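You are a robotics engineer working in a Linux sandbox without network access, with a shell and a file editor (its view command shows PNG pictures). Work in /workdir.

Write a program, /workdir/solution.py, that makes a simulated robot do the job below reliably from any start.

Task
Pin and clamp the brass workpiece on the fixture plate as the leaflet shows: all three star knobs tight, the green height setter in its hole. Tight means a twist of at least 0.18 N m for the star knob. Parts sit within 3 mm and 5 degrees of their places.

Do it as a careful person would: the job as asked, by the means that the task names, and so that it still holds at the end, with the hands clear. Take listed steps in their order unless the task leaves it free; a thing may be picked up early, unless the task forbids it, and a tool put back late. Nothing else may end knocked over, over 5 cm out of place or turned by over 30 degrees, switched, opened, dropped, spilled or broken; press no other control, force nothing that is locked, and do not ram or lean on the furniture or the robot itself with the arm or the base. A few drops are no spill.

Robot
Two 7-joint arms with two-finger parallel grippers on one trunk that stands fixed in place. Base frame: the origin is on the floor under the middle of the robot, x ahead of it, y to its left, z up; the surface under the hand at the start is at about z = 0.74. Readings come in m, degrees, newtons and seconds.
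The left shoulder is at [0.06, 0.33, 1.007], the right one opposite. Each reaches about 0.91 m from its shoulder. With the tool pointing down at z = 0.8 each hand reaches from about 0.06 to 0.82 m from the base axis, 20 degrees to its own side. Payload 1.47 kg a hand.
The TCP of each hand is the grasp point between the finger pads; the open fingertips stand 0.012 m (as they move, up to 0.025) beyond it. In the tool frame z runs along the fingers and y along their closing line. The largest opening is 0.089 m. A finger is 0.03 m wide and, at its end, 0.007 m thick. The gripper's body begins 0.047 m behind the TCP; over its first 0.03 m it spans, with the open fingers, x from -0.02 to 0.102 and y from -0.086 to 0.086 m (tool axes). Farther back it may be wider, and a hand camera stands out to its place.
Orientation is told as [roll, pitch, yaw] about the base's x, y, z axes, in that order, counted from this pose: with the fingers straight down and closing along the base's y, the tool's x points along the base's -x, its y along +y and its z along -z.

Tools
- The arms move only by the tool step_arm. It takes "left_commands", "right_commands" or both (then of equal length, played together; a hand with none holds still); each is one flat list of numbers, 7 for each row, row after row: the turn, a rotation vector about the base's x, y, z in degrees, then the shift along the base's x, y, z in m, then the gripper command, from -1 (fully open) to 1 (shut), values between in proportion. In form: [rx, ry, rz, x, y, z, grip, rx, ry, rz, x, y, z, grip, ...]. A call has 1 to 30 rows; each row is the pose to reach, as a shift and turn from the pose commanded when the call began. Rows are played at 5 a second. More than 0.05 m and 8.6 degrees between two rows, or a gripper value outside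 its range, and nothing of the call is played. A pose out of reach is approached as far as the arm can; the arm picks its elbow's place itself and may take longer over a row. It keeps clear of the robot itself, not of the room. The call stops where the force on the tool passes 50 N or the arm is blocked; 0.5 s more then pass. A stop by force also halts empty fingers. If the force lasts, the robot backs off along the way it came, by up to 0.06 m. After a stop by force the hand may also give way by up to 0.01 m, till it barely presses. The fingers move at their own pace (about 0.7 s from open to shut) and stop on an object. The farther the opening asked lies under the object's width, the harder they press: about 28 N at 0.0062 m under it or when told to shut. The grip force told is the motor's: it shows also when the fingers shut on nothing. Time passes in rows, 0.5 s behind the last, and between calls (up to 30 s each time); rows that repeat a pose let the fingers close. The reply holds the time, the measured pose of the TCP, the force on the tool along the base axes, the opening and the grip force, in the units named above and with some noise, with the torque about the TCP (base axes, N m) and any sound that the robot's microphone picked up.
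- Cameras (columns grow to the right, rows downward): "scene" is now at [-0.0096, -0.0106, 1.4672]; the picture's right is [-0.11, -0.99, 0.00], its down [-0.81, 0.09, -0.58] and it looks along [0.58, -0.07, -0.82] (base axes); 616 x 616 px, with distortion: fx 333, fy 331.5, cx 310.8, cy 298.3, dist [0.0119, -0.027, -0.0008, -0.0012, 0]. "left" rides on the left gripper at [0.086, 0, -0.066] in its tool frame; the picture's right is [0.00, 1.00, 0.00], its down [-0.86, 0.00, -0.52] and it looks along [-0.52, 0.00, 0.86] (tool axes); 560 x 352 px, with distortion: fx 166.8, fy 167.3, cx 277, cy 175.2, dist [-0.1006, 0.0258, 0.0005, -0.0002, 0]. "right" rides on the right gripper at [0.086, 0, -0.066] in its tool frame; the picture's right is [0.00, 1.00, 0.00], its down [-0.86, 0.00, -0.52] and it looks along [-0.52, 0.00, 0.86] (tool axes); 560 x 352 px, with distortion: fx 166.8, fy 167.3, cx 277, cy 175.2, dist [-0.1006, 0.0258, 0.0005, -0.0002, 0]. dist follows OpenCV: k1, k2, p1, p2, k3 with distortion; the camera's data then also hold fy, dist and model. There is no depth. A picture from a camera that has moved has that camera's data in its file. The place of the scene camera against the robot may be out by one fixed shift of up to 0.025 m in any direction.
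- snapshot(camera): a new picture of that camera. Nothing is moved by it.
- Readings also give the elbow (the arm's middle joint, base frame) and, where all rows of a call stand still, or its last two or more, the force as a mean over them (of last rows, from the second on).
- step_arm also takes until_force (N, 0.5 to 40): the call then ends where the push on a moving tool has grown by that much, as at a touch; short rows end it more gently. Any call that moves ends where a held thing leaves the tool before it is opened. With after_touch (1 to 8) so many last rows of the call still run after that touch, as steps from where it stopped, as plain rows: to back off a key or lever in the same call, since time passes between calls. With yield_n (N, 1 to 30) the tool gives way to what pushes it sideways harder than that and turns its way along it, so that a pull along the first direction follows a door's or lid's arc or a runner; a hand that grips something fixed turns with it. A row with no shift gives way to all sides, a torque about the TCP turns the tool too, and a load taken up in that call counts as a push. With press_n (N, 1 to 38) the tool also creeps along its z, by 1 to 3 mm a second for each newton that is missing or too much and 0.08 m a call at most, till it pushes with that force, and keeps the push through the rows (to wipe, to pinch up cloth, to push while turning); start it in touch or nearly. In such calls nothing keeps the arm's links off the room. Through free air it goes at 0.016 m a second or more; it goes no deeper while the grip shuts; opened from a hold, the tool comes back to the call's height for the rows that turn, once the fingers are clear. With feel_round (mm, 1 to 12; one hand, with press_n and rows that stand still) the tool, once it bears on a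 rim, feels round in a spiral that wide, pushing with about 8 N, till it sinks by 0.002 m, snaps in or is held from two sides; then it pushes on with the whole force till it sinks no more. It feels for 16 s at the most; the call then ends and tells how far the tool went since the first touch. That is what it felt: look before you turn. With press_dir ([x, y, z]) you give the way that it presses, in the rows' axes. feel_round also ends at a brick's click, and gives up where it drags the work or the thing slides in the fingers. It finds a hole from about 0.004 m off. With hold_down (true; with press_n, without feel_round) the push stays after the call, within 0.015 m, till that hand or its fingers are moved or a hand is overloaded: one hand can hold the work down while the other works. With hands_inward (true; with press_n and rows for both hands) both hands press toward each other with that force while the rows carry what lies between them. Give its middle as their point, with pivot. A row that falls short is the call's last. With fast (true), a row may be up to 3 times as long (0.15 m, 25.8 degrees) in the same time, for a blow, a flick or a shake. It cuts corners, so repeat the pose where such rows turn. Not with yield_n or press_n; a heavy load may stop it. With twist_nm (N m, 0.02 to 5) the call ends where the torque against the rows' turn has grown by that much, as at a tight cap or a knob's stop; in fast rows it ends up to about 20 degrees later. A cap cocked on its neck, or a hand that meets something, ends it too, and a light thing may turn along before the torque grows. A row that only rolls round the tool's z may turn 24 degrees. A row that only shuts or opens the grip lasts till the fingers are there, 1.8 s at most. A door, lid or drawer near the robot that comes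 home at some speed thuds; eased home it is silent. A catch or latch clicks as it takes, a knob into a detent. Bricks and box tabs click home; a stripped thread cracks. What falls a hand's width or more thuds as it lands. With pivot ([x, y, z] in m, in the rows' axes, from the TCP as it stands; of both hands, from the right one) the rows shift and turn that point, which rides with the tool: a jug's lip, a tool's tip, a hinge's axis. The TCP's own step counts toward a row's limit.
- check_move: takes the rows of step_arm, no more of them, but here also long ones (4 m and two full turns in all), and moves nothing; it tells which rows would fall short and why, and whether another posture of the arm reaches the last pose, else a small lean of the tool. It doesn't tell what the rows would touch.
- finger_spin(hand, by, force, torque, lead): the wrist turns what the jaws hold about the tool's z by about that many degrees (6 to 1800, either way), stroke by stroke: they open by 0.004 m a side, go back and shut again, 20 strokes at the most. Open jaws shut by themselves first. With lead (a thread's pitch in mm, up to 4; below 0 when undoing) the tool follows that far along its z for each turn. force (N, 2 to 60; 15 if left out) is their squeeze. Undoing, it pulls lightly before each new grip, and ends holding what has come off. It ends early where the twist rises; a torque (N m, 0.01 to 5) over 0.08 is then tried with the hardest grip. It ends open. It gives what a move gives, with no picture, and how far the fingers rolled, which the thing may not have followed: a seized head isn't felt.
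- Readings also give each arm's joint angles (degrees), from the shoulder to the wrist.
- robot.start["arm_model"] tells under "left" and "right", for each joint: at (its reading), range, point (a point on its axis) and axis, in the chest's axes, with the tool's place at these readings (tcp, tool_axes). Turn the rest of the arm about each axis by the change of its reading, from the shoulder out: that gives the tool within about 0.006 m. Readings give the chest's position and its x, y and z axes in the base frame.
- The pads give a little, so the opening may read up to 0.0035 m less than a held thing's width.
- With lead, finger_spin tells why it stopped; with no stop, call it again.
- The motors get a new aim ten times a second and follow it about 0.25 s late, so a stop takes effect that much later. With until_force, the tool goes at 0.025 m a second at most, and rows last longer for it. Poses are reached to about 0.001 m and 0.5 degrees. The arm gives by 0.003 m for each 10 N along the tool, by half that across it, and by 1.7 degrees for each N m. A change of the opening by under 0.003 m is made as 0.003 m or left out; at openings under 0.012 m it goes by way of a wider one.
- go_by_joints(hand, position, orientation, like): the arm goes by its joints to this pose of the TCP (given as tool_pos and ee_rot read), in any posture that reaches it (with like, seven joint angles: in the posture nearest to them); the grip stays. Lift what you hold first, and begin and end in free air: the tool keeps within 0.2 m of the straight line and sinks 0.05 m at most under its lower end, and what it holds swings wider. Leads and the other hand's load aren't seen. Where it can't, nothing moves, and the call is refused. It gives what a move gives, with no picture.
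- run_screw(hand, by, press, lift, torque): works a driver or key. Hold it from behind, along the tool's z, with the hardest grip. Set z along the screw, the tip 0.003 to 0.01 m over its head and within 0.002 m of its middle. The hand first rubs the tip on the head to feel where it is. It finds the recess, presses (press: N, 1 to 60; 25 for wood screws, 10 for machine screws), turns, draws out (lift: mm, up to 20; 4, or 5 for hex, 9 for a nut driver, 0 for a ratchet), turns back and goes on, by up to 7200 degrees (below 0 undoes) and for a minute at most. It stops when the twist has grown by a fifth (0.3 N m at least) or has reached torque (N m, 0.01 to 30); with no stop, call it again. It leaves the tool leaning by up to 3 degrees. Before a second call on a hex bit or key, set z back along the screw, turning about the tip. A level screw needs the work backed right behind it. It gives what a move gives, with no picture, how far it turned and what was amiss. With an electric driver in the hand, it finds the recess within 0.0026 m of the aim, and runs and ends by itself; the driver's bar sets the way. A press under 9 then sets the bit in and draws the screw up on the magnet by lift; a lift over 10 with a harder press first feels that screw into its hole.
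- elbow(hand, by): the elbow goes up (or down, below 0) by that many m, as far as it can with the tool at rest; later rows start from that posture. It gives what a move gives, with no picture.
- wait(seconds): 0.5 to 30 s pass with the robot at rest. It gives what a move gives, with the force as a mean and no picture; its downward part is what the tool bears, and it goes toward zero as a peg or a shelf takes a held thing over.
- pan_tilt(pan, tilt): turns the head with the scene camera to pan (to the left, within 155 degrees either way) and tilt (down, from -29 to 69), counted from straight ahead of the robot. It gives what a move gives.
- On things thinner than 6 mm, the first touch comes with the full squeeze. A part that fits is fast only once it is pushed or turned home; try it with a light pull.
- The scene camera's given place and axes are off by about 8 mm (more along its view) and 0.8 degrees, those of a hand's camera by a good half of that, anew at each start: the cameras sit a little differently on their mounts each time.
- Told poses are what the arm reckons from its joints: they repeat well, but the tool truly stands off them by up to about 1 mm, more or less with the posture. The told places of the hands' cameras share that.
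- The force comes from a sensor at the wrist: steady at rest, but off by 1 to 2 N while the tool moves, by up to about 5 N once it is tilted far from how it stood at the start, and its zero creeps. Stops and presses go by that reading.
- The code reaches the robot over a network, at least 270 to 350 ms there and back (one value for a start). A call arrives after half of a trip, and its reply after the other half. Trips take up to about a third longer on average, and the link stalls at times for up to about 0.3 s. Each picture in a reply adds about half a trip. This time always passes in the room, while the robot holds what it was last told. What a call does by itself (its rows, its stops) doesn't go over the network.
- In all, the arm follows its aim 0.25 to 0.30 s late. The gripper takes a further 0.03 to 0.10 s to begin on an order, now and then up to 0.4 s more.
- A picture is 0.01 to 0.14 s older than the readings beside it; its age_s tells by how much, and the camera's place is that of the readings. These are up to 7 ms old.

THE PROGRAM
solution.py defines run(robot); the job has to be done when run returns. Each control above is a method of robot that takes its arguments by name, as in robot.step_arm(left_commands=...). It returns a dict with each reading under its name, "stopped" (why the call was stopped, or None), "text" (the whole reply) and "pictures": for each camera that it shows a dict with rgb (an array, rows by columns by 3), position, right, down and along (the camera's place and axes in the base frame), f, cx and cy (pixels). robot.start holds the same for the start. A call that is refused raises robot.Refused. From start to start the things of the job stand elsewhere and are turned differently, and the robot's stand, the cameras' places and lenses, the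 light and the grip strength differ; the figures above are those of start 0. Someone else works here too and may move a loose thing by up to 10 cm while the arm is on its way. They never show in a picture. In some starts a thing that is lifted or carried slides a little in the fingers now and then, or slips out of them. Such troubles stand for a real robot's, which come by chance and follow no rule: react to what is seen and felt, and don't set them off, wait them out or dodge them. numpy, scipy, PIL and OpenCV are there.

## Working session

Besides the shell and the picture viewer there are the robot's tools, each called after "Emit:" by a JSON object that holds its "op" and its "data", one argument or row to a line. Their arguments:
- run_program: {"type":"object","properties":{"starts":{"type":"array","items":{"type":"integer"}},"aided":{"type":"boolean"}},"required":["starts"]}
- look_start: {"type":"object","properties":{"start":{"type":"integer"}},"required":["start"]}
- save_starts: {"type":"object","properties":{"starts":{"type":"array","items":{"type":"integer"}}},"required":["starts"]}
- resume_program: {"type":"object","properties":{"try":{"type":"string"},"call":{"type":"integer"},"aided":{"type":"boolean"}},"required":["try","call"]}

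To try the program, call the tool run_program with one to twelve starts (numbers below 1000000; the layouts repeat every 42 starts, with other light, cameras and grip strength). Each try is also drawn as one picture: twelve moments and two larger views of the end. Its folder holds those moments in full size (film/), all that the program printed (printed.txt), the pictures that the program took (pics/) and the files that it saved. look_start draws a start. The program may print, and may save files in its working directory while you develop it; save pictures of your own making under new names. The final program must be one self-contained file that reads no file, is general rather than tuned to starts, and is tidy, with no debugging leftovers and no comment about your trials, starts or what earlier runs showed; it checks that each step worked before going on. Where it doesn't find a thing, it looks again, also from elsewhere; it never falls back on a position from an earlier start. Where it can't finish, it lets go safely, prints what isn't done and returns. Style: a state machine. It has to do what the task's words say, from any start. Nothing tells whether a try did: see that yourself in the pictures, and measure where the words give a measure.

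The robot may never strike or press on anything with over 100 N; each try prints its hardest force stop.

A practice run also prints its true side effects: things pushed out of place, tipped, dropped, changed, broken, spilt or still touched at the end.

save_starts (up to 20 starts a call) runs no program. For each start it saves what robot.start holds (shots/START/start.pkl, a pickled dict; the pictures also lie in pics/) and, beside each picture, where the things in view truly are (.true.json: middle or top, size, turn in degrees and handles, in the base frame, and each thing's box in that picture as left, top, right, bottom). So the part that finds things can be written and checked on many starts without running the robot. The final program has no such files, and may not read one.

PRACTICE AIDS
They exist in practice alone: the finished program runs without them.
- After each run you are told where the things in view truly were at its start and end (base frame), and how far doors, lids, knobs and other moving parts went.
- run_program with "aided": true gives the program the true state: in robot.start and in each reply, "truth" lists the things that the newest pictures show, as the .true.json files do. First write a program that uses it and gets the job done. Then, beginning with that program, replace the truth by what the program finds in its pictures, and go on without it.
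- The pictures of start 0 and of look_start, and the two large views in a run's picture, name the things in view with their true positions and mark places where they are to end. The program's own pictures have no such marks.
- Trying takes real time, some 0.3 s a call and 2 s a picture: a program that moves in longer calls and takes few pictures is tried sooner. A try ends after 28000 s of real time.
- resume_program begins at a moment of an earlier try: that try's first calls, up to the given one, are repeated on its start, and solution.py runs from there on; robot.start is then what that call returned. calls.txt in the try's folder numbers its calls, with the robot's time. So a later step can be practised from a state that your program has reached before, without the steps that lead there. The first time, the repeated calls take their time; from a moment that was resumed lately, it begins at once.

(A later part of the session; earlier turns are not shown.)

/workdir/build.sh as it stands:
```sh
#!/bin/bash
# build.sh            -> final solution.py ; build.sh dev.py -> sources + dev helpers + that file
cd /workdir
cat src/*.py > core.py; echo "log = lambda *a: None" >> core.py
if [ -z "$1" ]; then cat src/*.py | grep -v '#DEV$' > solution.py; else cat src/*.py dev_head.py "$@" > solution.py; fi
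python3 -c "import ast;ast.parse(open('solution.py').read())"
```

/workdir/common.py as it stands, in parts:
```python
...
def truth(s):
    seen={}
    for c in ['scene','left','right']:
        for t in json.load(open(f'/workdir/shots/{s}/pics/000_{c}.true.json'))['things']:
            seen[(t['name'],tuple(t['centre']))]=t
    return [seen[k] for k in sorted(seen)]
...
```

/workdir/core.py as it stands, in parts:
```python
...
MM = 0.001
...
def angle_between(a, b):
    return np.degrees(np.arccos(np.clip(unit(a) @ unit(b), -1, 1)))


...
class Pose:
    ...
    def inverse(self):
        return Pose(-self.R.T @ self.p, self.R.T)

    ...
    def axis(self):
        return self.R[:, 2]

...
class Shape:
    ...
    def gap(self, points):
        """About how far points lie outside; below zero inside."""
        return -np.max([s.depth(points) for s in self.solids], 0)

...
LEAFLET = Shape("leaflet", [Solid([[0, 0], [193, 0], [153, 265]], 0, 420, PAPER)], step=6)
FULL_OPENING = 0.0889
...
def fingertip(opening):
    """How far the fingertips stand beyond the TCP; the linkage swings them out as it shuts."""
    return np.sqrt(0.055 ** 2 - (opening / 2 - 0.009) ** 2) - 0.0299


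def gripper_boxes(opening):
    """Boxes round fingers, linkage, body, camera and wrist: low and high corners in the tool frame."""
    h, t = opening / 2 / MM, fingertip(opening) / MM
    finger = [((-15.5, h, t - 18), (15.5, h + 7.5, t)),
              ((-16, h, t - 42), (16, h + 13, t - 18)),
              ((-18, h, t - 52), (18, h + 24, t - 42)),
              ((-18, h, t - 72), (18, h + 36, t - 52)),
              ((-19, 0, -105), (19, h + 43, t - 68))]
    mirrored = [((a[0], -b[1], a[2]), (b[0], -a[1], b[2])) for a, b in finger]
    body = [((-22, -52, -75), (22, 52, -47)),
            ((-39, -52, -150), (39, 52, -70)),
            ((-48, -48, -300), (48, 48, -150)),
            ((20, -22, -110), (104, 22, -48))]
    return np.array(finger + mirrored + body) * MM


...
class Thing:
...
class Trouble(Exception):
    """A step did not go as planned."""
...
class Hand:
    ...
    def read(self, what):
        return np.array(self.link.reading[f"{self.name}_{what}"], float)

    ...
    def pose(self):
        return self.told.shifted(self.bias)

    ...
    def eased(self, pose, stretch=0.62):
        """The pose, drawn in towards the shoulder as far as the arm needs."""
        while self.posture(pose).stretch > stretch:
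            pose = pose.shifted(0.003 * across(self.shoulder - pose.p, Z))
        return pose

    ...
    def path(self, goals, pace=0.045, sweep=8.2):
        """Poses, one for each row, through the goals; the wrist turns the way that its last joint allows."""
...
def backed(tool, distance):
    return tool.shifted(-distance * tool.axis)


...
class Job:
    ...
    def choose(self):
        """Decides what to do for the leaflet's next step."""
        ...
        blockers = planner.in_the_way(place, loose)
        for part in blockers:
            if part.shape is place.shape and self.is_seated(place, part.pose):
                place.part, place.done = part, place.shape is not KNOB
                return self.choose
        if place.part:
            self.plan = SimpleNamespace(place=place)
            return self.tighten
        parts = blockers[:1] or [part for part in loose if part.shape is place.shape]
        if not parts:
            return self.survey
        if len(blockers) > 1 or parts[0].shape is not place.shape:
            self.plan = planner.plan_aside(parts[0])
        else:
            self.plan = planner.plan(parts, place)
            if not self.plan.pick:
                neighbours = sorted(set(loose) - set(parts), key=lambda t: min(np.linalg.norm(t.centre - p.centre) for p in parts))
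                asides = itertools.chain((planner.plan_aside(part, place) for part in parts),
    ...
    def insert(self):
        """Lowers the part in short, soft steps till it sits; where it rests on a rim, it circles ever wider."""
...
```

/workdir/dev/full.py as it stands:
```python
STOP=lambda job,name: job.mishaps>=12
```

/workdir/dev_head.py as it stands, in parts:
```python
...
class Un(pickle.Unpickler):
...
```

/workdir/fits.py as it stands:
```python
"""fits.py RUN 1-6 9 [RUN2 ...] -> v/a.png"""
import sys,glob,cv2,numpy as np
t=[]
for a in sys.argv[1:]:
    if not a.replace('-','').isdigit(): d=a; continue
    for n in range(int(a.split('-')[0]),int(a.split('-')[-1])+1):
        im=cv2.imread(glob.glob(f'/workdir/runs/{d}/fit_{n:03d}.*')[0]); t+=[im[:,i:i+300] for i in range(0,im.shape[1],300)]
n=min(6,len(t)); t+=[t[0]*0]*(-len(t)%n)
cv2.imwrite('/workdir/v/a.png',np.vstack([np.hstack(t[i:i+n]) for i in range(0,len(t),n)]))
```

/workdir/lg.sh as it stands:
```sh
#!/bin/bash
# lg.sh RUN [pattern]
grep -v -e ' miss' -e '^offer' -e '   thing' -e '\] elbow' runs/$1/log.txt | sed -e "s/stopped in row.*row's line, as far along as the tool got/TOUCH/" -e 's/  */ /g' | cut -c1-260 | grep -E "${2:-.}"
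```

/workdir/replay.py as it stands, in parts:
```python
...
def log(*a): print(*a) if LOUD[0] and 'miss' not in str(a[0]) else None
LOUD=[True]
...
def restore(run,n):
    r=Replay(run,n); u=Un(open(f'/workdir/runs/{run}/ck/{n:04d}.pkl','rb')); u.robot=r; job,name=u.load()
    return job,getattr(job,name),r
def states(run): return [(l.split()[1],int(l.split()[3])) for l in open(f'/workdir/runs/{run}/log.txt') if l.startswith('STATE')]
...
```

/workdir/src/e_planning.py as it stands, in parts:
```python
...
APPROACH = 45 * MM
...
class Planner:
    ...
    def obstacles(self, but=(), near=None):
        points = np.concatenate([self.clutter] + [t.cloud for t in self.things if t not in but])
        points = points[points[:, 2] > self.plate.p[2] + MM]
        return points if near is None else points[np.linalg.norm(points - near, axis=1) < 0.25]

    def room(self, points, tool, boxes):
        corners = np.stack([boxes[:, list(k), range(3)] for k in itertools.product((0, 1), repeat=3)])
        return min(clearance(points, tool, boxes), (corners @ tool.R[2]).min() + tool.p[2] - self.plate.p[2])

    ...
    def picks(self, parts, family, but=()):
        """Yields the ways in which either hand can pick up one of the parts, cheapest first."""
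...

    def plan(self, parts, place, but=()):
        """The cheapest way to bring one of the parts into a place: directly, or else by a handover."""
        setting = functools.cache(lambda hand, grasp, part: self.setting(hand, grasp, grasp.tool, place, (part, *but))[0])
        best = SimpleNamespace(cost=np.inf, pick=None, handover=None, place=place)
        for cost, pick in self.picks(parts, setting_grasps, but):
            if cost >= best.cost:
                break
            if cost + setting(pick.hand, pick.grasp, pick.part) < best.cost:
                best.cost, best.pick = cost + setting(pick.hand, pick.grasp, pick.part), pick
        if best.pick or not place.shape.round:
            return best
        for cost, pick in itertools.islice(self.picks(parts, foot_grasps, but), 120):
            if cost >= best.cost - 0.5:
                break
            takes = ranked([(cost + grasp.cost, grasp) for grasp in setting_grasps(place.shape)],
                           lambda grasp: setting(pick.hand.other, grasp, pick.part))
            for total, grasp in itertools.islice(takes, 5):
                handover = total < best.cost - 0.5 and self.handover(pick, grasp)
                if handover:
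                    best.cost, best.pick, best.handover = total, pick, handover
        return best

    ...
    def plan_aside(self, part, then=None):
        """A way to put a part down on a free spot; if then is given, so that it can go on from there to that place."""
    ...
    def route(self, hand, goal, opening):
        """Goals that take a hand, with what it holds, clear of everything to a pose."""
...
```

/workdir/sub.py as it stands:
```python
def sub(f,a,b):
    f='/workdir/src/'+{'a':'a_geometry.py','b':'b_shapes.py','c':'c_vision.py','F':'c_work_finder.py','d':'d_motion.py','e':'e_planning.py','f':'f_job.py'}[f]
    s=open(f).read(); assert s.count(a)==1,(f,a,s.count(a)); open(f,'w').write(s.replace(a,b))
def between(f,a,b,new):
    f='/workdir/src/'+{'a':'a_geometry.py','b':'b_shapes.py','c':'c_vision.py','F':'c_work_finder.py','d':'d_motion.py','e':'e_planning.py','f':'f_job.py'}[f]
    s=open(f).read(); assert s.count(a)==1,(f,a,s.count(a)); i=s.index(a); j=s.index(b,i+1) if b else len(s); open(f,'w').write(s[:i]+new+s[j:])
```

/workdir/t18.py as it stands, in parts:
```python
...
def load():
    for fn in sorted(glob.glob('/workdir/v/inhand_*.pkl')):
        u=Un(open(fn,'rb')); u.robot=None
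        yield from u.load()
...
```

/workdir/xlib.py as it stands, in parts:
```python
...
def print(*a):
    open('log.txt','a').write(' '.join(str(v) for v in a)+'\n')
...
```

```bash
cd /workdir; python3 -c "
import cv2,numpy as np,glob
f=sorted(glob.glob('runs/017_start148/pics/*.png'))[-5:]
ims=[cv2.imread(x) for x in f[:4]]
cv2.imwrite('v/a.png',np.vstack([np.hstack(ims[:2]),np.hstack(ims[2:])]))"
```

```text
(no output)
```

View /workdir/v/a.png

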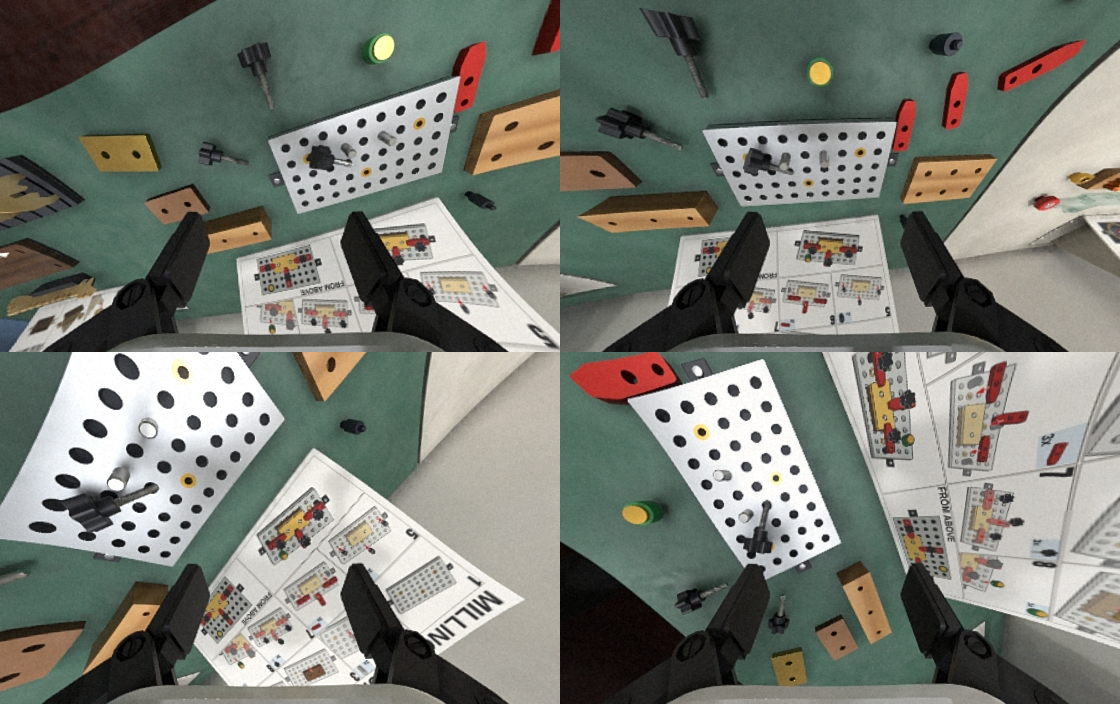

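```bash
cd /workdir; cat > /tmp/e.py <<'EOF'
from sub import *
sub('e', """    def plan(self, parts, place, but=()):
""", """    def boxed_in(self, place, loose):
        \"\"\"The loose parts that will be much harder to pick up once a place is filled.\"\"\"
        def effort(part):
            return next(self.picks([part], any_grasps), (np.inf,))[0]
        near = {part: effort(part) for part in loose if place.shape.gap(place.pose.inverse(part.cloud)).min() < 0.025}
        self.things.append(Thing(place.shape, place.pose))
        parts = [part for part in near if effort(part) > max(near[part] + 2, 5)]
        self.things.pop()
        return parts

    def plan(self, parts, place, but=()):
""")
sub('f', """        parts = blockers[:1] or [part for part in loose if part.shape is place.shape]
""", """        blockers = blockers or planner.boxed_in(place, loose)
        parts = blockers[:1] or [part for part in loose if part.shape is place.shape]
""")
EOF
python3 /tmp/e.py; cat > /tmp/d.py <<'EOF'
import sys; sys.path.insert(0,'/workdir')
from replay import *
for n in (56,85):
    job,state,robot=restore('017_start148',n)
    t=time.time(); s=state(); print(s.__name__,time.time()-t)
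job,state,robot=restore('017_start136',319)
P=job.planner; pick=job.plan.pick; hand=pick.hand
tool=pick.pose@pick.held
print([w.p for w in P.route(hand,hand.eased(backed(tool,APPROACH),0.64),FULL_OPENING)])
EOF
python3 /tmp/d.py;  ./lg.sh 017_start130 'TROUBLE|PLAN|fetch|TOUCH' | sed -n '/far knob/,$p' | grep -v STATE| head -40 | cut -c1-170
```

```text
   fit 1 fetch dowel pin [ 0.03 -0.06 -0.  ] [-0.02 -0.19 -0.01] merit [0.53 0.73] [0.73]
align 0.2620255947113037
   fit 2 fetch dowel pin [ 0.01  0.18 -0.  ] [-0.06  0.14  0.03] merit [0.38 0.57] [0.58]
align 0.2026994228363037
[array([ 0.5084, -0.4078,  0.9595]), array([ 0.5162, -0.4079,  0.9595]), array([ 0.5162, -0.4079,  0.8097])]
PLAN far knob far knob 2.8 right [ 0.7464 -0.1778 0.7528] handover
 fit 42 fetch star knob [-0.12 -0.22 -0.03] [-0.03 -0.09 0.2 ] merit [0.63 0.74] [0.75]
PLAN left knob left knob 3.1 right [ 0.5305 -0.0716 0.7488] handover
 fit 48 fetch star knob [ 0.07 -0.51 0.02] [-0.05 0.06 -0.23] merit [0.42 0.56] [0.57]
 [425 t=881.4] step_arm {'until_force': 5} ["TOUCH"]
TROUBLE the fingers met something on the way to the star knob 
PLAN left knob left knob 3.7 right [ 0.5306 -0.0718 0.7489] handover
 fit 49 fetch star knob [ 0.04 -0.55 0.04] [-0.03 0.08 1.4 ] merit [0.34 0.58] [0.59]
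 [441 t=913.4] step_arm {'until_force': 5} ["TOUCH"]
TROUBLE the fingers met something on the way to the star knob 
PLAN left knob left knob 3.3 right [ 0.5301 -0.0716 0.7495] handover
 fit 50 fetch star knob [-0.33 -0.34 0.02] [-0.05 0.01 2.68] merit [0.3 0.58] [0.6]
 [457 t=943.9] step_arm {'until_force': 5} ["TOUCH"]
TROUBLE the fingers met something on the way to the star knob 
PLAN left knob left knob 3.2 right [ 0.5296 -0.0714 0.7503] handover
 fit 51 fetch star knob [-0.2 0.17 -0.01] [-0.1 0.07 1.4 ] merit [0.33 0.57] [0.58]
 [473 t=974.2] step_arm {'until_force': 5} ["TOUCH"]
TROUBLE the fingers met something on the way to the star knob 
PLAN left knob left knob 3.3 right [ 0.5294 -0.0714 0.7502] handover
 fit 52 fetch star knob [-0.17 -0.16 -0.01] [-0.06 0.04 1.3 ] merit [0.31 0.51] [0.51]
 [489 t=1005.4] step_arm {'until_force': 5} ["TOUCH"]
TROUBLE the fingers met something on the way to the star knob 
PLAN left knob left knob 3.3 right [ 0.5295 -0.0716 0.7499] handover
 fit 53 fetch star knob [-0.2 -0.24 0. ] [-0.05 0.02 0.82] merit [0.26 0.51] [0.52]
PLAN right knob right knob 4.8 left [ 0.5465 -0.1548 0.7585] handover
 fit 58 fetch star knob [-0.08 -0.12 -0.01] [ 0.07 0.14 -0.76] merit [0.62 0.73] [0.74]
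PLAN height setter height setter 0.9 right [0.4646 0.0484 0.7545] 
 fit 63 fetch height setter [-0.67 -0.5 -0.03] [ 0.08 0.08 -0.04] merit [0.56 0.73] [0.74]
```

```bash
cd /workdir; cat > /tmp/d.py <<'EOF'
import sys; sys.path.insert(0,'/workdir')
from replay import *
for n in (56,85):
    job,state,robot=restore('017_start148',n)
    t=time.time(); s=job.choose(); print(s.__name__,time.time()-t)
run='017_start130'
LOUD[0]=False
for name,n in states(run):
    if name=='fetch' and 415<n<510:
        job,state,robot=restore(run,n)
        pick=job.plan.pick
        try: state()
        except Trouble as e: pass
        h=pick.hand; tool=pick.part.pose@pick.held
        print(n,'tilt',round(angle_between(pick.part.pose.axis,Z)),'axis',tool.axis.round(2),'y',tool.R[:,1].round(2),'short',(tool.inverse(h.pose.p)/MM).round(1),'F',h.read('force'),'open',pick.grasp.opening,'room',round(job.planner.room(job.planner.obstacles((pick.part,)),tool,pick.grasp.boxes)/MM,1), 'tcp in part',(pick.held.p/MM).round(1))
EOF
python3 /tmp/d.py; python3 fits.py 017_start130 48-53
```

```text
PLAN left pin left pin 0.7 left [0.5549 0.1465 0.7576] 
fetch 1.3821439743041992
PLAN right pin None 2.3 right [ 0.704  -0.0042  0.764 ] 
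fetch 3.855544328689575
422 tilt 78 axis [-0.09  0.04 -0.99] y [ 1.    0.01 -0.09] short [ 0.7  0.2 -7.3] F [-0.3  0.   0.4] open 0.015 room 0.8 tcp in part [ 3.7 20.7 22.6]
438 tilt 76 axis [ 0.08  0.03 -1.  ] y [0.99 0.08 0.08] short [ 0.   0.2 -3.9] F [-0.9  0.1 -0.1] open 0.015 room 0.8 tcp in part [ 0.  23.7 10.6]
454 tilt 78 axis [-0.1   0.04 -0.99] y [ 0.99  0.09 -0.1 ] short [-0.7  0.8 -6.9] F [-0.3 -0.3  0.4] open 0.015 room 1.4 tcp in part [ 3.7 20.7 22.6]
470 tilt 78 axis [-0.11  0.05 -0.99] y [ 0.99  0.08 -0.11] short [-0.   0.7 -6. ] F [-0.2 -0.2  0.4] open 0.015 room 2.0 tcp in part [ 3.7 20.7 22.6]
486 tilt 78 axis [-0.12  0.05 -0.99] y [ 0.99  0.08 -0.11] short [-0.2  0.5 -6.3] F [-0.1 -0.3  0.7] open 0.015 room 1.8 tcp in part [ 3.7 20.7 22.6]
502 tilt 79 axis [ 0.08  0.07 -0.99] y [0.99 0.12 0.09] short [ 0.   0.5 -0.4] F [ 0.3 -0.2 -0.7] open 0.015 room 14.6 tcp in part [ 0.  21.  22.6]
```

View /workdir/v/a.png

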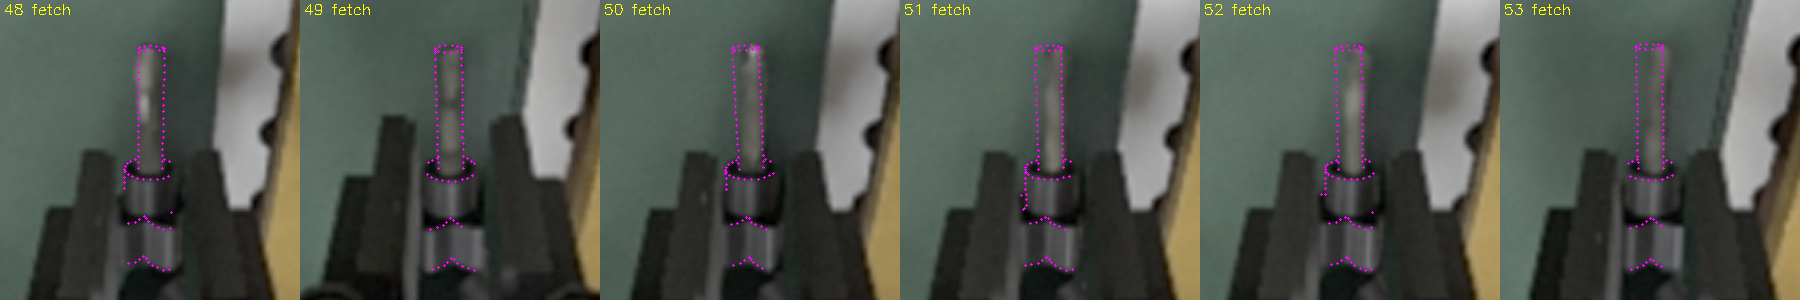

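```bash
cd /workdir; cat > /tmp/d.py <<'EOF'
import sys; sys.path.insert(0,'/workdir')
from replay import *
run='017_start130'
LOUD[0]=False
for name,n in states(run):
    if name=='fetch' and 415<n<510:
        job,state,robot=restore(run,n)
        pick=job.plan.pick; h=pick.hand
        h_feel=h.feel
        def feel(*g,**k):
            r=h_feel(*g,**k); feel.tool=g[-1]; feel.at=h.pose; feel.w=h.opening; raise Trouble('x')
        h.feel=feel
        try: state()
        except Trouble as e: pass
        tool=feel.tool
        for at in (tool,feel.at):
            b=gripper_boxes(feel.w); res=[]
            for t in job.planner.things:
                loc=at.inverse(t.cloud)
                for i,(lo,hi) in enumerate(b):
                    d=np.maximum(lo-loc,loc-hi).max(1); res.append((round(d.min()/MM,1),t.shape.name,i,(loc[d.argmin()]/MM).round(1).tolist()))
            res.sort(); print(n,feel.w,'tip z',round(at.p[2]+fingertip(feel.w)*at.axis[2],4),res[:3])
EOF
python3 /tmp/d.py; grep -A1 '425 t' runs/017_start130/log.txt | cut -c1-400
```

```text
422 0.0152 tip z 0.7423 [(np.float64(2.1), 'fixture plate', 1, [-18.1, 20.6, 9.1]), (np.float64(2.7), 'workpiece', 2, [-20.0, 33.4, -14.2]), (np.float64(3.1), 'star knob', 1, [-18.7, 4.5, 10.2])]
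422 0.0152 tip z 0.7496 [(np.float64(3.0), 'fixture plate', 0, [-17.0, 18.1, 16.7]), (np.float64(3.5), 'star knob', 5, [-17.5, -4.1, 24.2]), (np.float64(3.9), 'star knob', 0, [-19.4, 4.1, 17.5])]
438 0.0144 tip z 0.7418 [(np.float64(3.5), 'star knob', 0, [4.1, 3.7, 24.9]), (np.float64(3.5), 'star knob', 5, [-6.5, -3.7, 23.9]), (np.float64(4.4), 'fixture plate', 0, [-18.3, 19.1, 28.5])]
438 0.0144 tip z 0.7457 [(np.float64(3.2), 'star knob', 5, [-18.0, -4.0, 24.6]), (np.float64(3.7), 'star knob', 0, [4.0, 3.5, 28.6]), (np.float64(4.5), 'fixture plate', 0, [-18.3, 19.2, 26.3])]
454 0.0144 tip z 0.743 [(np.float64(2.6), 'fixture plate', 1, [-15.7, 21.5, 9.7]), (np.float64(3.1), 'star knob', 1, [-18.7, 4.5, 10.2]), (np.float64(3.1), 'workpiece', 2, [-18.7, 33.8, -13.8])]
454 0.0144 tip z 0.7498 [(np.float64(2.5), 'star knob', 5, [-4.6, -4.7, 26.9]), (np.float64(2.7), 'star knob', 0, [-18.2, 4.7, 17.8]), (np.float64(3.5), 'fixture plate', 0, [-17.4, 18.2, 16.9])]
470 0.0148 tip z 0.7439 [(np.float64(3.1), 'fixture plate', 1, [-16.2, 21.8, 10.2]), (np.float64(3.1), 'star knob', 1, [-18.7, 4.5, 10.2]), (np.float64(3.2), 'star knob', 0, [-18.7, 4.5, 10.2])]
470 0.0148 tip z 0.7498 [(np.float64(2.8), 'star knob', 5, [0.3, -4.6, 27.5]), (np.float64(3.4), 'star knob', 0, [-18.9, 4.8, 16.8]), (np.float64(3.8), 'fixture plate', 0, [-18.5, 18.7, 16.3])]
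486 0.0152 tip z 0.7439 [(np.float64(2.9), 'fixture plate', 1, [-15.9, 21.9, 10.0]), (np.float64(3.1), 'star knob', 1, [-18.7, 4.5, 10.2]), (np.float64(3.2), 'star knob', 0, [-18.7, 4.5, 10.2])]
486 0.0152 tip z 0.7501 [(np.float64(3.2), 'star knob', 0, [-18.7, 5.1, 17.1]), (np.float64(3.2), 'star knob', 5, [-18.7, -5.8, 16.9]), (np.float64(3.9), 'fixture plate', 0, [-18.0, 19.0, 16.5])]
502 0.0144 tip z 0.7437 [(np.float64(2.9), 'star knob', 6, [-18.6, -4.3, 9.8]), (np.float64(3.1), 'star knob', 5, [-18.6, -4.3, 9.8]), (np.float64(3.3), 'star knob', 0, [-18.8, 5.1, 10.4])]
502 0.0144 tip z 0.7439 [(np.float64(3.0), 'star knob', 0, [16.0, 4.2, 25.7]), (np.float64(3.4), 'star knob', 1, [-18.8, 3.8, 9.5]), (np.float64(3.4), 'star knob', 5, [-18.9, -3.8, 9.9])]
   [425 t=881.4] step_arm {'until_force': 5} ["stopped in row 12 (right hand): the force on the tool changed by as much as was asked; the commanded pose now lies on the row's line, as far along as the tool got"]
      miss right [0.9414 0.3709 7.2434] [ 0.01 -0.04  0.24] F [-0.3  0.   0.4] w 0.0152 q [  9.2  33.7  21.3 106.2  -9.7  46.  -56. ] n 425
```

```bash
cd /workdir; cat > /tmp/d.py <<'EOF'
import sys,glob; sys.path.insert(0,'/workdir')
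from replay import *
pts=[]
for d in sorted(glob.glob('/workdir/runs/01[567]_start*')):
    run=os.path.basename(d)
    L=open(d+'/log.txt').read().split('\nSTATE ')
    for i,blk in enumerate(L[1:],1):
        w=blk.split()
        if w[0] in('fetch','release') and 'TROUBLE' not in blk and 'changed by as much' not in blk:
            n=int(w[2])
            try:
                u=Un(open(f'{d}/ck/{n:04d}.pkl','rb')); u.robot=None; job,name=u.load()
            except Exception as e: continue
            if name!=w[0]: continue
            if name=='fetch':
                p=job.plan.pick; tool=p.pose@p.held; op=p.grasp.opening; part=p.part
            else:
                h=job.hand; tool=h.pose; op=job.grasp.opening; part=h.part
            for t in job.planner.things:
                if t is part or t.shape is LEAFLET: continue
                loc=tool.inverse(t.cloud)/MM
                dd=fingertip(op)/MM-loc[:,2]; tt=np.abs(loc[:,1])-op/2/MM
                m=(np.abs(loc[:,0])<14)&(dd>1)&(dd<72)&(tt>0)&(tt<7.5+0.41*dd)
                if m.any():
                    k=np.argmax(np.where(m,7.5+0.41*dd-tt,-9)); pts.append((round(dd[k],1),round(tt[k],1),round(7.5+.41*dd[k]-tt[k],1),run,n,name,part.shape.name,t.shape.name))
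for p in sorted(pts,key=lambda p:-p[2])[:30]: print(*p)
EOF
python3 /tmp/d.py
```

```text
35.7 19.3 2.9 015_start86 372 fetch star knob knob holder
31.0 17.5 2.7 017_start152 453 fetch star knob strap clamp
16.0 12.3 1.7 015_start88 340 fetch star knob fixture plate
13.7 12.1 1.0 016_start8 280 fetch strap clamp fixture plate
25.9 17.7 0.4 016_start97 443 fetch strap clamp star knob
32.1 20.4 0.2 017_start147 447 fetch star knob knob holder
```

```bash
cd /workdir; cat pt.sh; cat t12.py; grep -n "gripper_boxes\|boxes\[" src/*.py | grep -v "^src/b" | cut -c1-170
```

```text
(python3 t12.py $(seq 0 2 41) > v/p0.txt 2>&1 &  python3 t12.py $(seq 1 2 41) > v/p1.txt 2>&1; wait); cat v/p0.txt v/p1.txt
from t7 import *
from common import truth,start
import json
plates=json.load(open('v/plates.json'))
def world(s):
    T=truth(s); px,py=plates[str(s)]
    for t in T:
        pass
    plate=Pose((px,py,0.74))
    rob=SimpleNamespace(start=start(s)); link=Link(rob); H=[Hand(link,n) for n in('left','right')]; H[0].other,H[1].other=H[1],H[0]
    P=Planner(H,plate); P.things=[Thing(PLATE,plate)]+[Thing(LUG,plate.shifted(k*0.1295*Y)) for k in(-1,1)]
    for t in T:
        if t['name'] in SH:
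            sh=SH[t['name']]; R=turn(Z,t['yaw'])@turn(X,t['tilt'])
            if sh is KNOB and t['tilt'] not in (90,180):
                R=max([R,turn(Z,t['yaw']+180)@turn(X,t['tilt'])],key=lambda R:PLATE.gap(plate.inverse((sh.cloud-sh.centre)@R.T+t['centre'])).min())
            P.things.append(Thing(sh,Pose(np.array(t['centre'])-R@sh.centre,R)))
        if t['name']=='clamping leaflet':
            R=turn(Z,t['yaw']+90)@EASEL; P.things.append(Thing(LEAFLET,Pose(np.r_[t['centre'][:2],0.74]-R@[.0965,0,.21],R)))
    have=[t.shape for t in P.things]
    if PIN_HOLDER not in have: P.things.append(Thing(PIN_HOLDER,Pose((px+.0455,py+.245,.74),turn(Z,90))))
    if KNOB_HOLDER not in have: P.things.append(Thing(KNOB_HOLDER,Pose((px+.0655,py-.25,.74),turn(Z,90))))
    if LEAFLET not in have: P.things.append(Thing(LEAFLET,Pose((px+.26,py+.21,.74),EASEL)))
    g=Ground.__new__(Ground); g.level,g.corner,g.count=.74,plate.p[:2]-(0.3,0.66),(150,260)
    g.points=at_height(g.corner+lattice(*map(np.arange,g.count))*g.CELL,.74); d=(g.points-plate.p).reshape(150,260,3)
    g.map=np.where((d[...,0]>-.21)&(d[...,1]<.355)&(d[...,1]>-.46),MAT,ANY).astype(np.uint8); P.ground=g
    return P
if __name__=='__main__':
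  for s in map(int,sys.argv[1:]):
    P=world(s); t0=time.time(); out=[]; placed=[]
    for pl in leaflet_places(P.plate):
        loose=[t for t in P.things if t.shape in SIGNS and 'holder' not in t.shape.name and t not in placed]
        for b in P.in_the_way(pl,[t for t in loose if t.shape is not pl.shape]):
            a=P.plan_aside(b); out.append('ASIDE(%s %s)'%(b.shape.name[-4:],bool(a)))
            if a: b.pose=a.place.pose
        parts=[t for t in loose if t.shape is pl.shape]
        if not parts: out.append('none'); continue
        plan=P.plan(parts,pl)
        if not plan.pick:
            for b in parts:
                a=P.plan_aside(b,pl)
                if a: b.pose=a.place.pose; out.append('RELOC'); plan=P.plan([b],pl); break
        if not plan.pick:
            t=parts[0]; f=lambda x:'%.1f'%next(x,[np.inf])[0]
            out.append('\n   FAIL:'+pl.label+str(t.centre.round(3).tolist())+' az%.0f'%np.degrees(np.arctan2(*t.pose.R[1::-1,2 if t.shape.round else 0]))+' picks'+str([f(P.picks([t],fam)) for fam in (setting_grasps,any_grasps)])
              +' set'+str(['%.1f'%min(P.setting(h,g,g.tool,pl,(t,))[0]+g.cost for g in setting_grasps(t.shape)) for h in P.hands])+' spare %d'%len(P.spare_places(t))+'\n   '); continue
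        out.append(plan.pick.hand.name[0].upper()+('h' if plan.handover else '')+('%.0f'%plan.cost))
        plan.pick.part.pose=pl.pose; placed.append(plan.pick.part)
    o=' '.join(out)
    print(s,P.plate.p[:2],o,'%.0fs'%(time.time()-t0),flush=True)
src/e_planning.py:50:        self.boxes = np.r_[gripper_boxes(self.opening), gripper_boxes(self.width)[[0, 5]]]
src/e_planning.py:168:        corners = np.stack([boxes[:, list(k), range(3)] for k in itertools.product((0, 1), repeat=3)])
src/e_planning.py:246:        givers_boxes, takers_boxes = gripper_boxes(pick.grasp.opening), gripper_boxes(grasp.opening)
src/e_planning.py:251:            bodies = clearance(held(gripper_cloud(grasp.opening)), pick.held, givers_boxes[-4:])
src/e_planning.py:316:        start, boxes = hand.goal, gripper_boxes(opening)
src/e_planning.py:349:        points, boxes = self.obstacles(), gripper_boxes(FULL_OPENING)
src/e_planning.py:366:        points, boxes = self.obstacles((worker.part,), point), gripper_boxes(FULL_OPENING)
```

```bash
cd /workdir; cat > /tmp/e.py <<'EOF'
from sub import *
sub('b', """    finger = [((-15.5, h, t - 18), (15.5, h + 7.5, t)),
              ((-16, h, t - 42), (16, h + 13, t - 18)),
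""", """    finger = [((-15.5, h, t - 7), (15.5, h + 7.5, t)),
              ((-15.5, h, t - 18), (15.5, h + 11, t - 7)),
              ((-16, h, t - 42), (16, h + 14.5, t - 18)),
""")
sub('e', "gripper_boxes(self.width)[[0, 5]]]", "gripper_boxes(self.width)[[0, 6]]]")
EOF
python3 /tmp/e.py; ./build.sh dev/full.py; head -5 t7.py
python3 - <<'EOF'
s=open('t12.py').read()
s=s.replace("""        parts=[t for t in loose if t.shape is pl.shape]
""","""        for b in P.boxed_in(pl,[t for t in loose if t.shape is not pl.shape]):
            a=P.plan_aside(b); out.append('BOXED(%s %s)'%(b.shape.name[-4:],bool(a)))
            if a: b.pose=a.place.pose
        parts=[t for t in loose if t.shape is pl.shape]
""")
open('t12.py','w').write(s)
EOF
cp v/p0.txt v/p0.old; cp v/p1.txt v/p1.old; timeout 570 ./pt.sh | cut -c1-200
```

```text
from t6 import *
def views(d):
    P,T=load(d); cal=pickle.load(open(f'runs/{d}/cal.pkl','rb'))
    plate=Pose(np.mean([cal[h][1].p for h in cal],0)); V=[]
    for c,p,st in P:timeout: failed to run command ‘./pt.sh’: Permission denied
```

```bash
cd /workdir; head -3 t6.py; timeout 570 bash pt.sh | cut -c1-200
```

```text
from core import *
from common import calls
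import pickle,time,sys
0 [ 0.52 -0.01] L1 L1 L5 R1 R1 L1 Lh3 R1 R2 RELOC R1 Lh1 Rh1 Lh1 Lh4 10s
2 [ 0.57 -0.11] L1 L3 R2 L1 R1 L1 Lh3 R1 R1 R1 Rh2 Rh1 Lh2 L3 8s
4 [ 0.62 -0.06] L1 L1 R1 R1 R1 L1 L1 R1 L1 R2 Rh3 Lh5 Lh5 R1 38s
6 [ 0.67 -0.01] R1 L1 R1 R1 R1 L1 L4 R2 L1 L2 Lh3 Rh1 Lh4 R1 10s
8 [0.62 0.04] L1 R2 R1 R1 L1 L1 L2 L1 L2 L2 Rh7 Rh2 Rh4 R1 46s
10 [ 0.57 -0.01] R1 L1 ASIDE(knob True) R1 R2 R1 L1 Lh3 L1 L1 R2 Rh1 Rh1 Rh2 R1 8s
12 [ 0.52 -0.11] R1 R1 R4 L1 R1 R1 L1 R0 R1 R1 Lh1 Rh1 Rh1 R1 11s
14 [ 0.52 -0.01] R1 R1 L1 L2 R1 L1 R1 R1 L1 R2 Rh1 Rh1 Rh2 L1 9s
16 [ 0.57 -0.06] R1 Lh3 R4 L1 R1 L1 L1 R1 L1 R1 Rh1 Rh1 Rh2 R1 9s
18 [ 0.57 -0.06] L1 L1 R2 R2 ASIDE(knob True) R1 L1 R1 R1 L1 R2 Lh1 Lh1 Rh2 R1 14s
20 [ 0.62 -0.11] R1 R1 R2 L1 R1 R2 Lh3 R1 L1 L3 Rh9 Rh1 Rh13 R1 14s
22 [0.72 0.04] L1 L11 ASIDE(knob True) ASIDE(knob True) R3 R3 L3 L1 L6 L2 L1 RELOC R1 Rh11 Rh1 Rh9 R3 20s
24 [ 0.57 -0.06] L1 R1 R2 L1 L1 L1 R1 R1 R1 R1 Rh1 Rh1 Lh1 R1 10s
26 [ 0.52 -0.01] L1 R1 R2 L1 R1 R1 L1 R1 R2 R3 Lh1 Rh1 Lh4 L1 27s
28 [ 0.62 -0.01] L1 R2 R1 R1 L1 L1 L3 L1 L1 L2 Rh1 Lh1 Rh4 R1 16s
30 [0.57 0.04] R1 L1 R1 L1 L1 R1 RELOC Lh3 R1 R1 L2 Rh2 Lh2 
   FAIL:right knob[0.646, 0.154, 0.75] az92 picks['inf', '7.1'] set['0.4', '0.3'] spare 80
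    R1 30s
32 [ 0.62 -0.01] L1 none R1 L1 R1 L1 L1 L1 R1 R1 Rh1 Rh1 Rh10 L1 20s
34 [ 0.57 -0.06] L1 R1 R1 L2 L1 L1 R1 R1 L1 R1 Rh1 Rh1 Rh1 R1 12s
36 [0.62 0.09] L1 L1 R1 R1 L1 L1 L1 L1 L1 R1 Rh1 Rh1 Rh2 L2 8s
38 [0.62 0.04] L3 ASIDE(knob True) L1 R1 L1 L1 L1 R1 L1 L1 L2 Lh2 Rh2 Rh4 L1 16s
40 [ 0.67 -0.01] L1 L2 R1 R1 L1 L3 
   FAIL:right post[0.912, 0.168, 0.761] az0 picks['inf', 'inf'] set['0.9', '0.4'] spare 80
    L2 L1 L2 Rh6 Rh2 Rh9 R1 10s
1 [ 0.57 -0.01] L1 R1 R1 L1 L1 R1 L2 R1 R1 R1 Rh1 Lh1 Rh2 L1 9s
3 [ 0.62 -0.11] L1 L3 R1 R1 R1 R1 R2 R1 R1 R2 Rh9 Rh2 Rh12 R1 8s
5 [0.52 0.04] L1 R1 L2 L0 L1 L1 R1 R1 L2 R3 Rh1 Rh1 Lh7 R1 17s
7 [ 0.62 -0.01] L1 L1 R1 L1 L1 L1 R1 R1 R1 L3 Lh1 Lh2 Rh2 L1 19s
9 [0.57 0.04] L1 L2 R2 R1 L1 L1 R2 R1 L1 L1 Lh1 Rh1 Rh3 R1 9s
11 [ 0.62 -0.11] L1 L1 R1 R2 R1 L1 Rh6 R1 L1 R1 Rh9 Rh1 Rh12 R1 9s
13 [0.57 0.04] L1 L2 R1 L1 L1 L1 L1 L1 R1 R1 Rh1 Lh1 Lh1 L1 9s
15 [ 0.62 -0.06] L1 R1 L1 R1 BOXED(knob True) R1 L1 R3 R1 L1 L3 Lh1 Rh1 Rh3 R1 16s
17 [ 0.67 -0.11] L1 L2 R1 R1 R1 ASIDE(knob True) L2 R3 R1 L1 R2 Lh1 Rh2 Lh6 R1 16s
19 [ 0.52 -0.01] L1 L1 R1 R3 L1 L1 R1 R1 R1 R1 Rh1 Rh1 Lh11 R1 28s
21 [0.57 0.04] R1 R1 R1 L1 L1 L1 L1 L1 R1 L7 Rh1 Lh2 Rh3 R1 10s
23 [ 0.62 -0.06] L1 L1 R1 R1 L1 L1 Lh3 R1 L1 R1 Lh1 Rh2 Lh7 R1 19s
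25 [0.57 0.04] R1 R1 L1 L1 L1 L1 L2 R1 R1 R5 Rh1 Lh3 Rh5 L1 9s
27 [ 0.62 -0.01] L1 Lh5 R1 R1 R1 R1 R2 L1 L1 R1 Rh1 Rh2 Rh5 R3 12s
29 [0.57 0.04] L1 L1 R1 L1 L1 L1 L1 R1 L1 L5 Lh1 Rh3 Lh8 L1 32s
31 [ 0.62 -0.11] R1 R1 R1 R1 R1 L1 L6 R1 R1 L3 Rh9 Rh2 Rh12 R1 7s
33 [0.52 0.04] L1 L2 L1 R1 L1 R1 L1 L1 R1 R6 Rh1 Lh2 Lh1 R1 11s
35 [ 0.62 -0.01] L1 R1 R2 R1 L1 R1 L3 L1 L1 L1 Rh1 Rh1 Rh1 R1 8s
37 [0.62 0.09] L1 L1 L1 R1 L1 L1 L2 L1 L1 R1 Rh1 Rh1 Lh1 L1 9s
39 [ 0.57 -0.06] R1 L1 R1 L1 R1 R1 R1 R1 R1 L2 Rh2 Rh8 
   FAIL:right knob[0.668, -0.304, 0.754] az76 picks['inf', 'inf'] set['0.5', '0.3'] spare 80
    R1 18s
41 [ 0.62 -0.01] L1 L1 R1 L1 R1 L1 R1 R1 L1 R2 Rh2 Rh2 Rh8 L1 17s
```

```bash
cd /workdir; python3 -c "
import cv2,numpy as np
ims=[]
for s in (30,39,40):
    im=cv2.imread(f'shots/{s}/pics/000_scene.png')
    if im is None:
        import glob; print(glob.glob(f'shots/{s}/*'),glob.glob(f'shots/{s}/pics/*'))
    ims.append(cv2.resize(im[110:350,120:480],None,fx=2,fy=2,interpolation=cv2.INTER_CUBIC))
cv2.imwrite('v/a.png',np.vstack([np.hstack(ims[:2]),np.hstack([ims[2],0*ims[2]])]))
from common import truth
for s in (30,39,40):
    print(s,[(t['name'],np.round(t['centre'],3).tolist(),t['yaw'],t['tilt']) for t in truth(s) if any(k in t['name'] for k in ('knob','holder','leaflet')) or t['centre'][0]>.85])
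"
```

```text
30 [('knob holder', [0.633, -0.21, 0.759], -90.0, 0), ('pin holder', [0.613, 0.285, 0.748], -90.0, 0), ('star knob', [0.425, -0.301, 0.754], 136.0, 90), ('star knob', [0.646, 0.154, 0.75], -178.0, 78), ('star knob', [0.782, -0.274, 0.754], -178.0, 90)]
39 [('knob holder', [0.633, -0.31, 0.759], -90.0, 0), ('pin holder', [0.613, 0.185, 0.748], -90.0, 0), ('star knob', [0.66, -0.231, 0.754], 36.0, 90), ('star knob', [0.668, -0.304, 0.754], 166.0, 90), ('star knob', [0.807, -0.301, 0.754], 134.0, 90)]
40 [('black heel post', [0.912, 0.168, 0.761], 70.0, 0), ('pin holder', [0.713, 0.235, 0.748], -90.0, 0), ('star knob', [0.487, -0.264, 0.754], 40.0, 90), ('star knob', [0.6, -0.363, 0.754], -100.0, 90), ('star knob', [0.86, -0.356, 0.754], 4.0, 90)]
```

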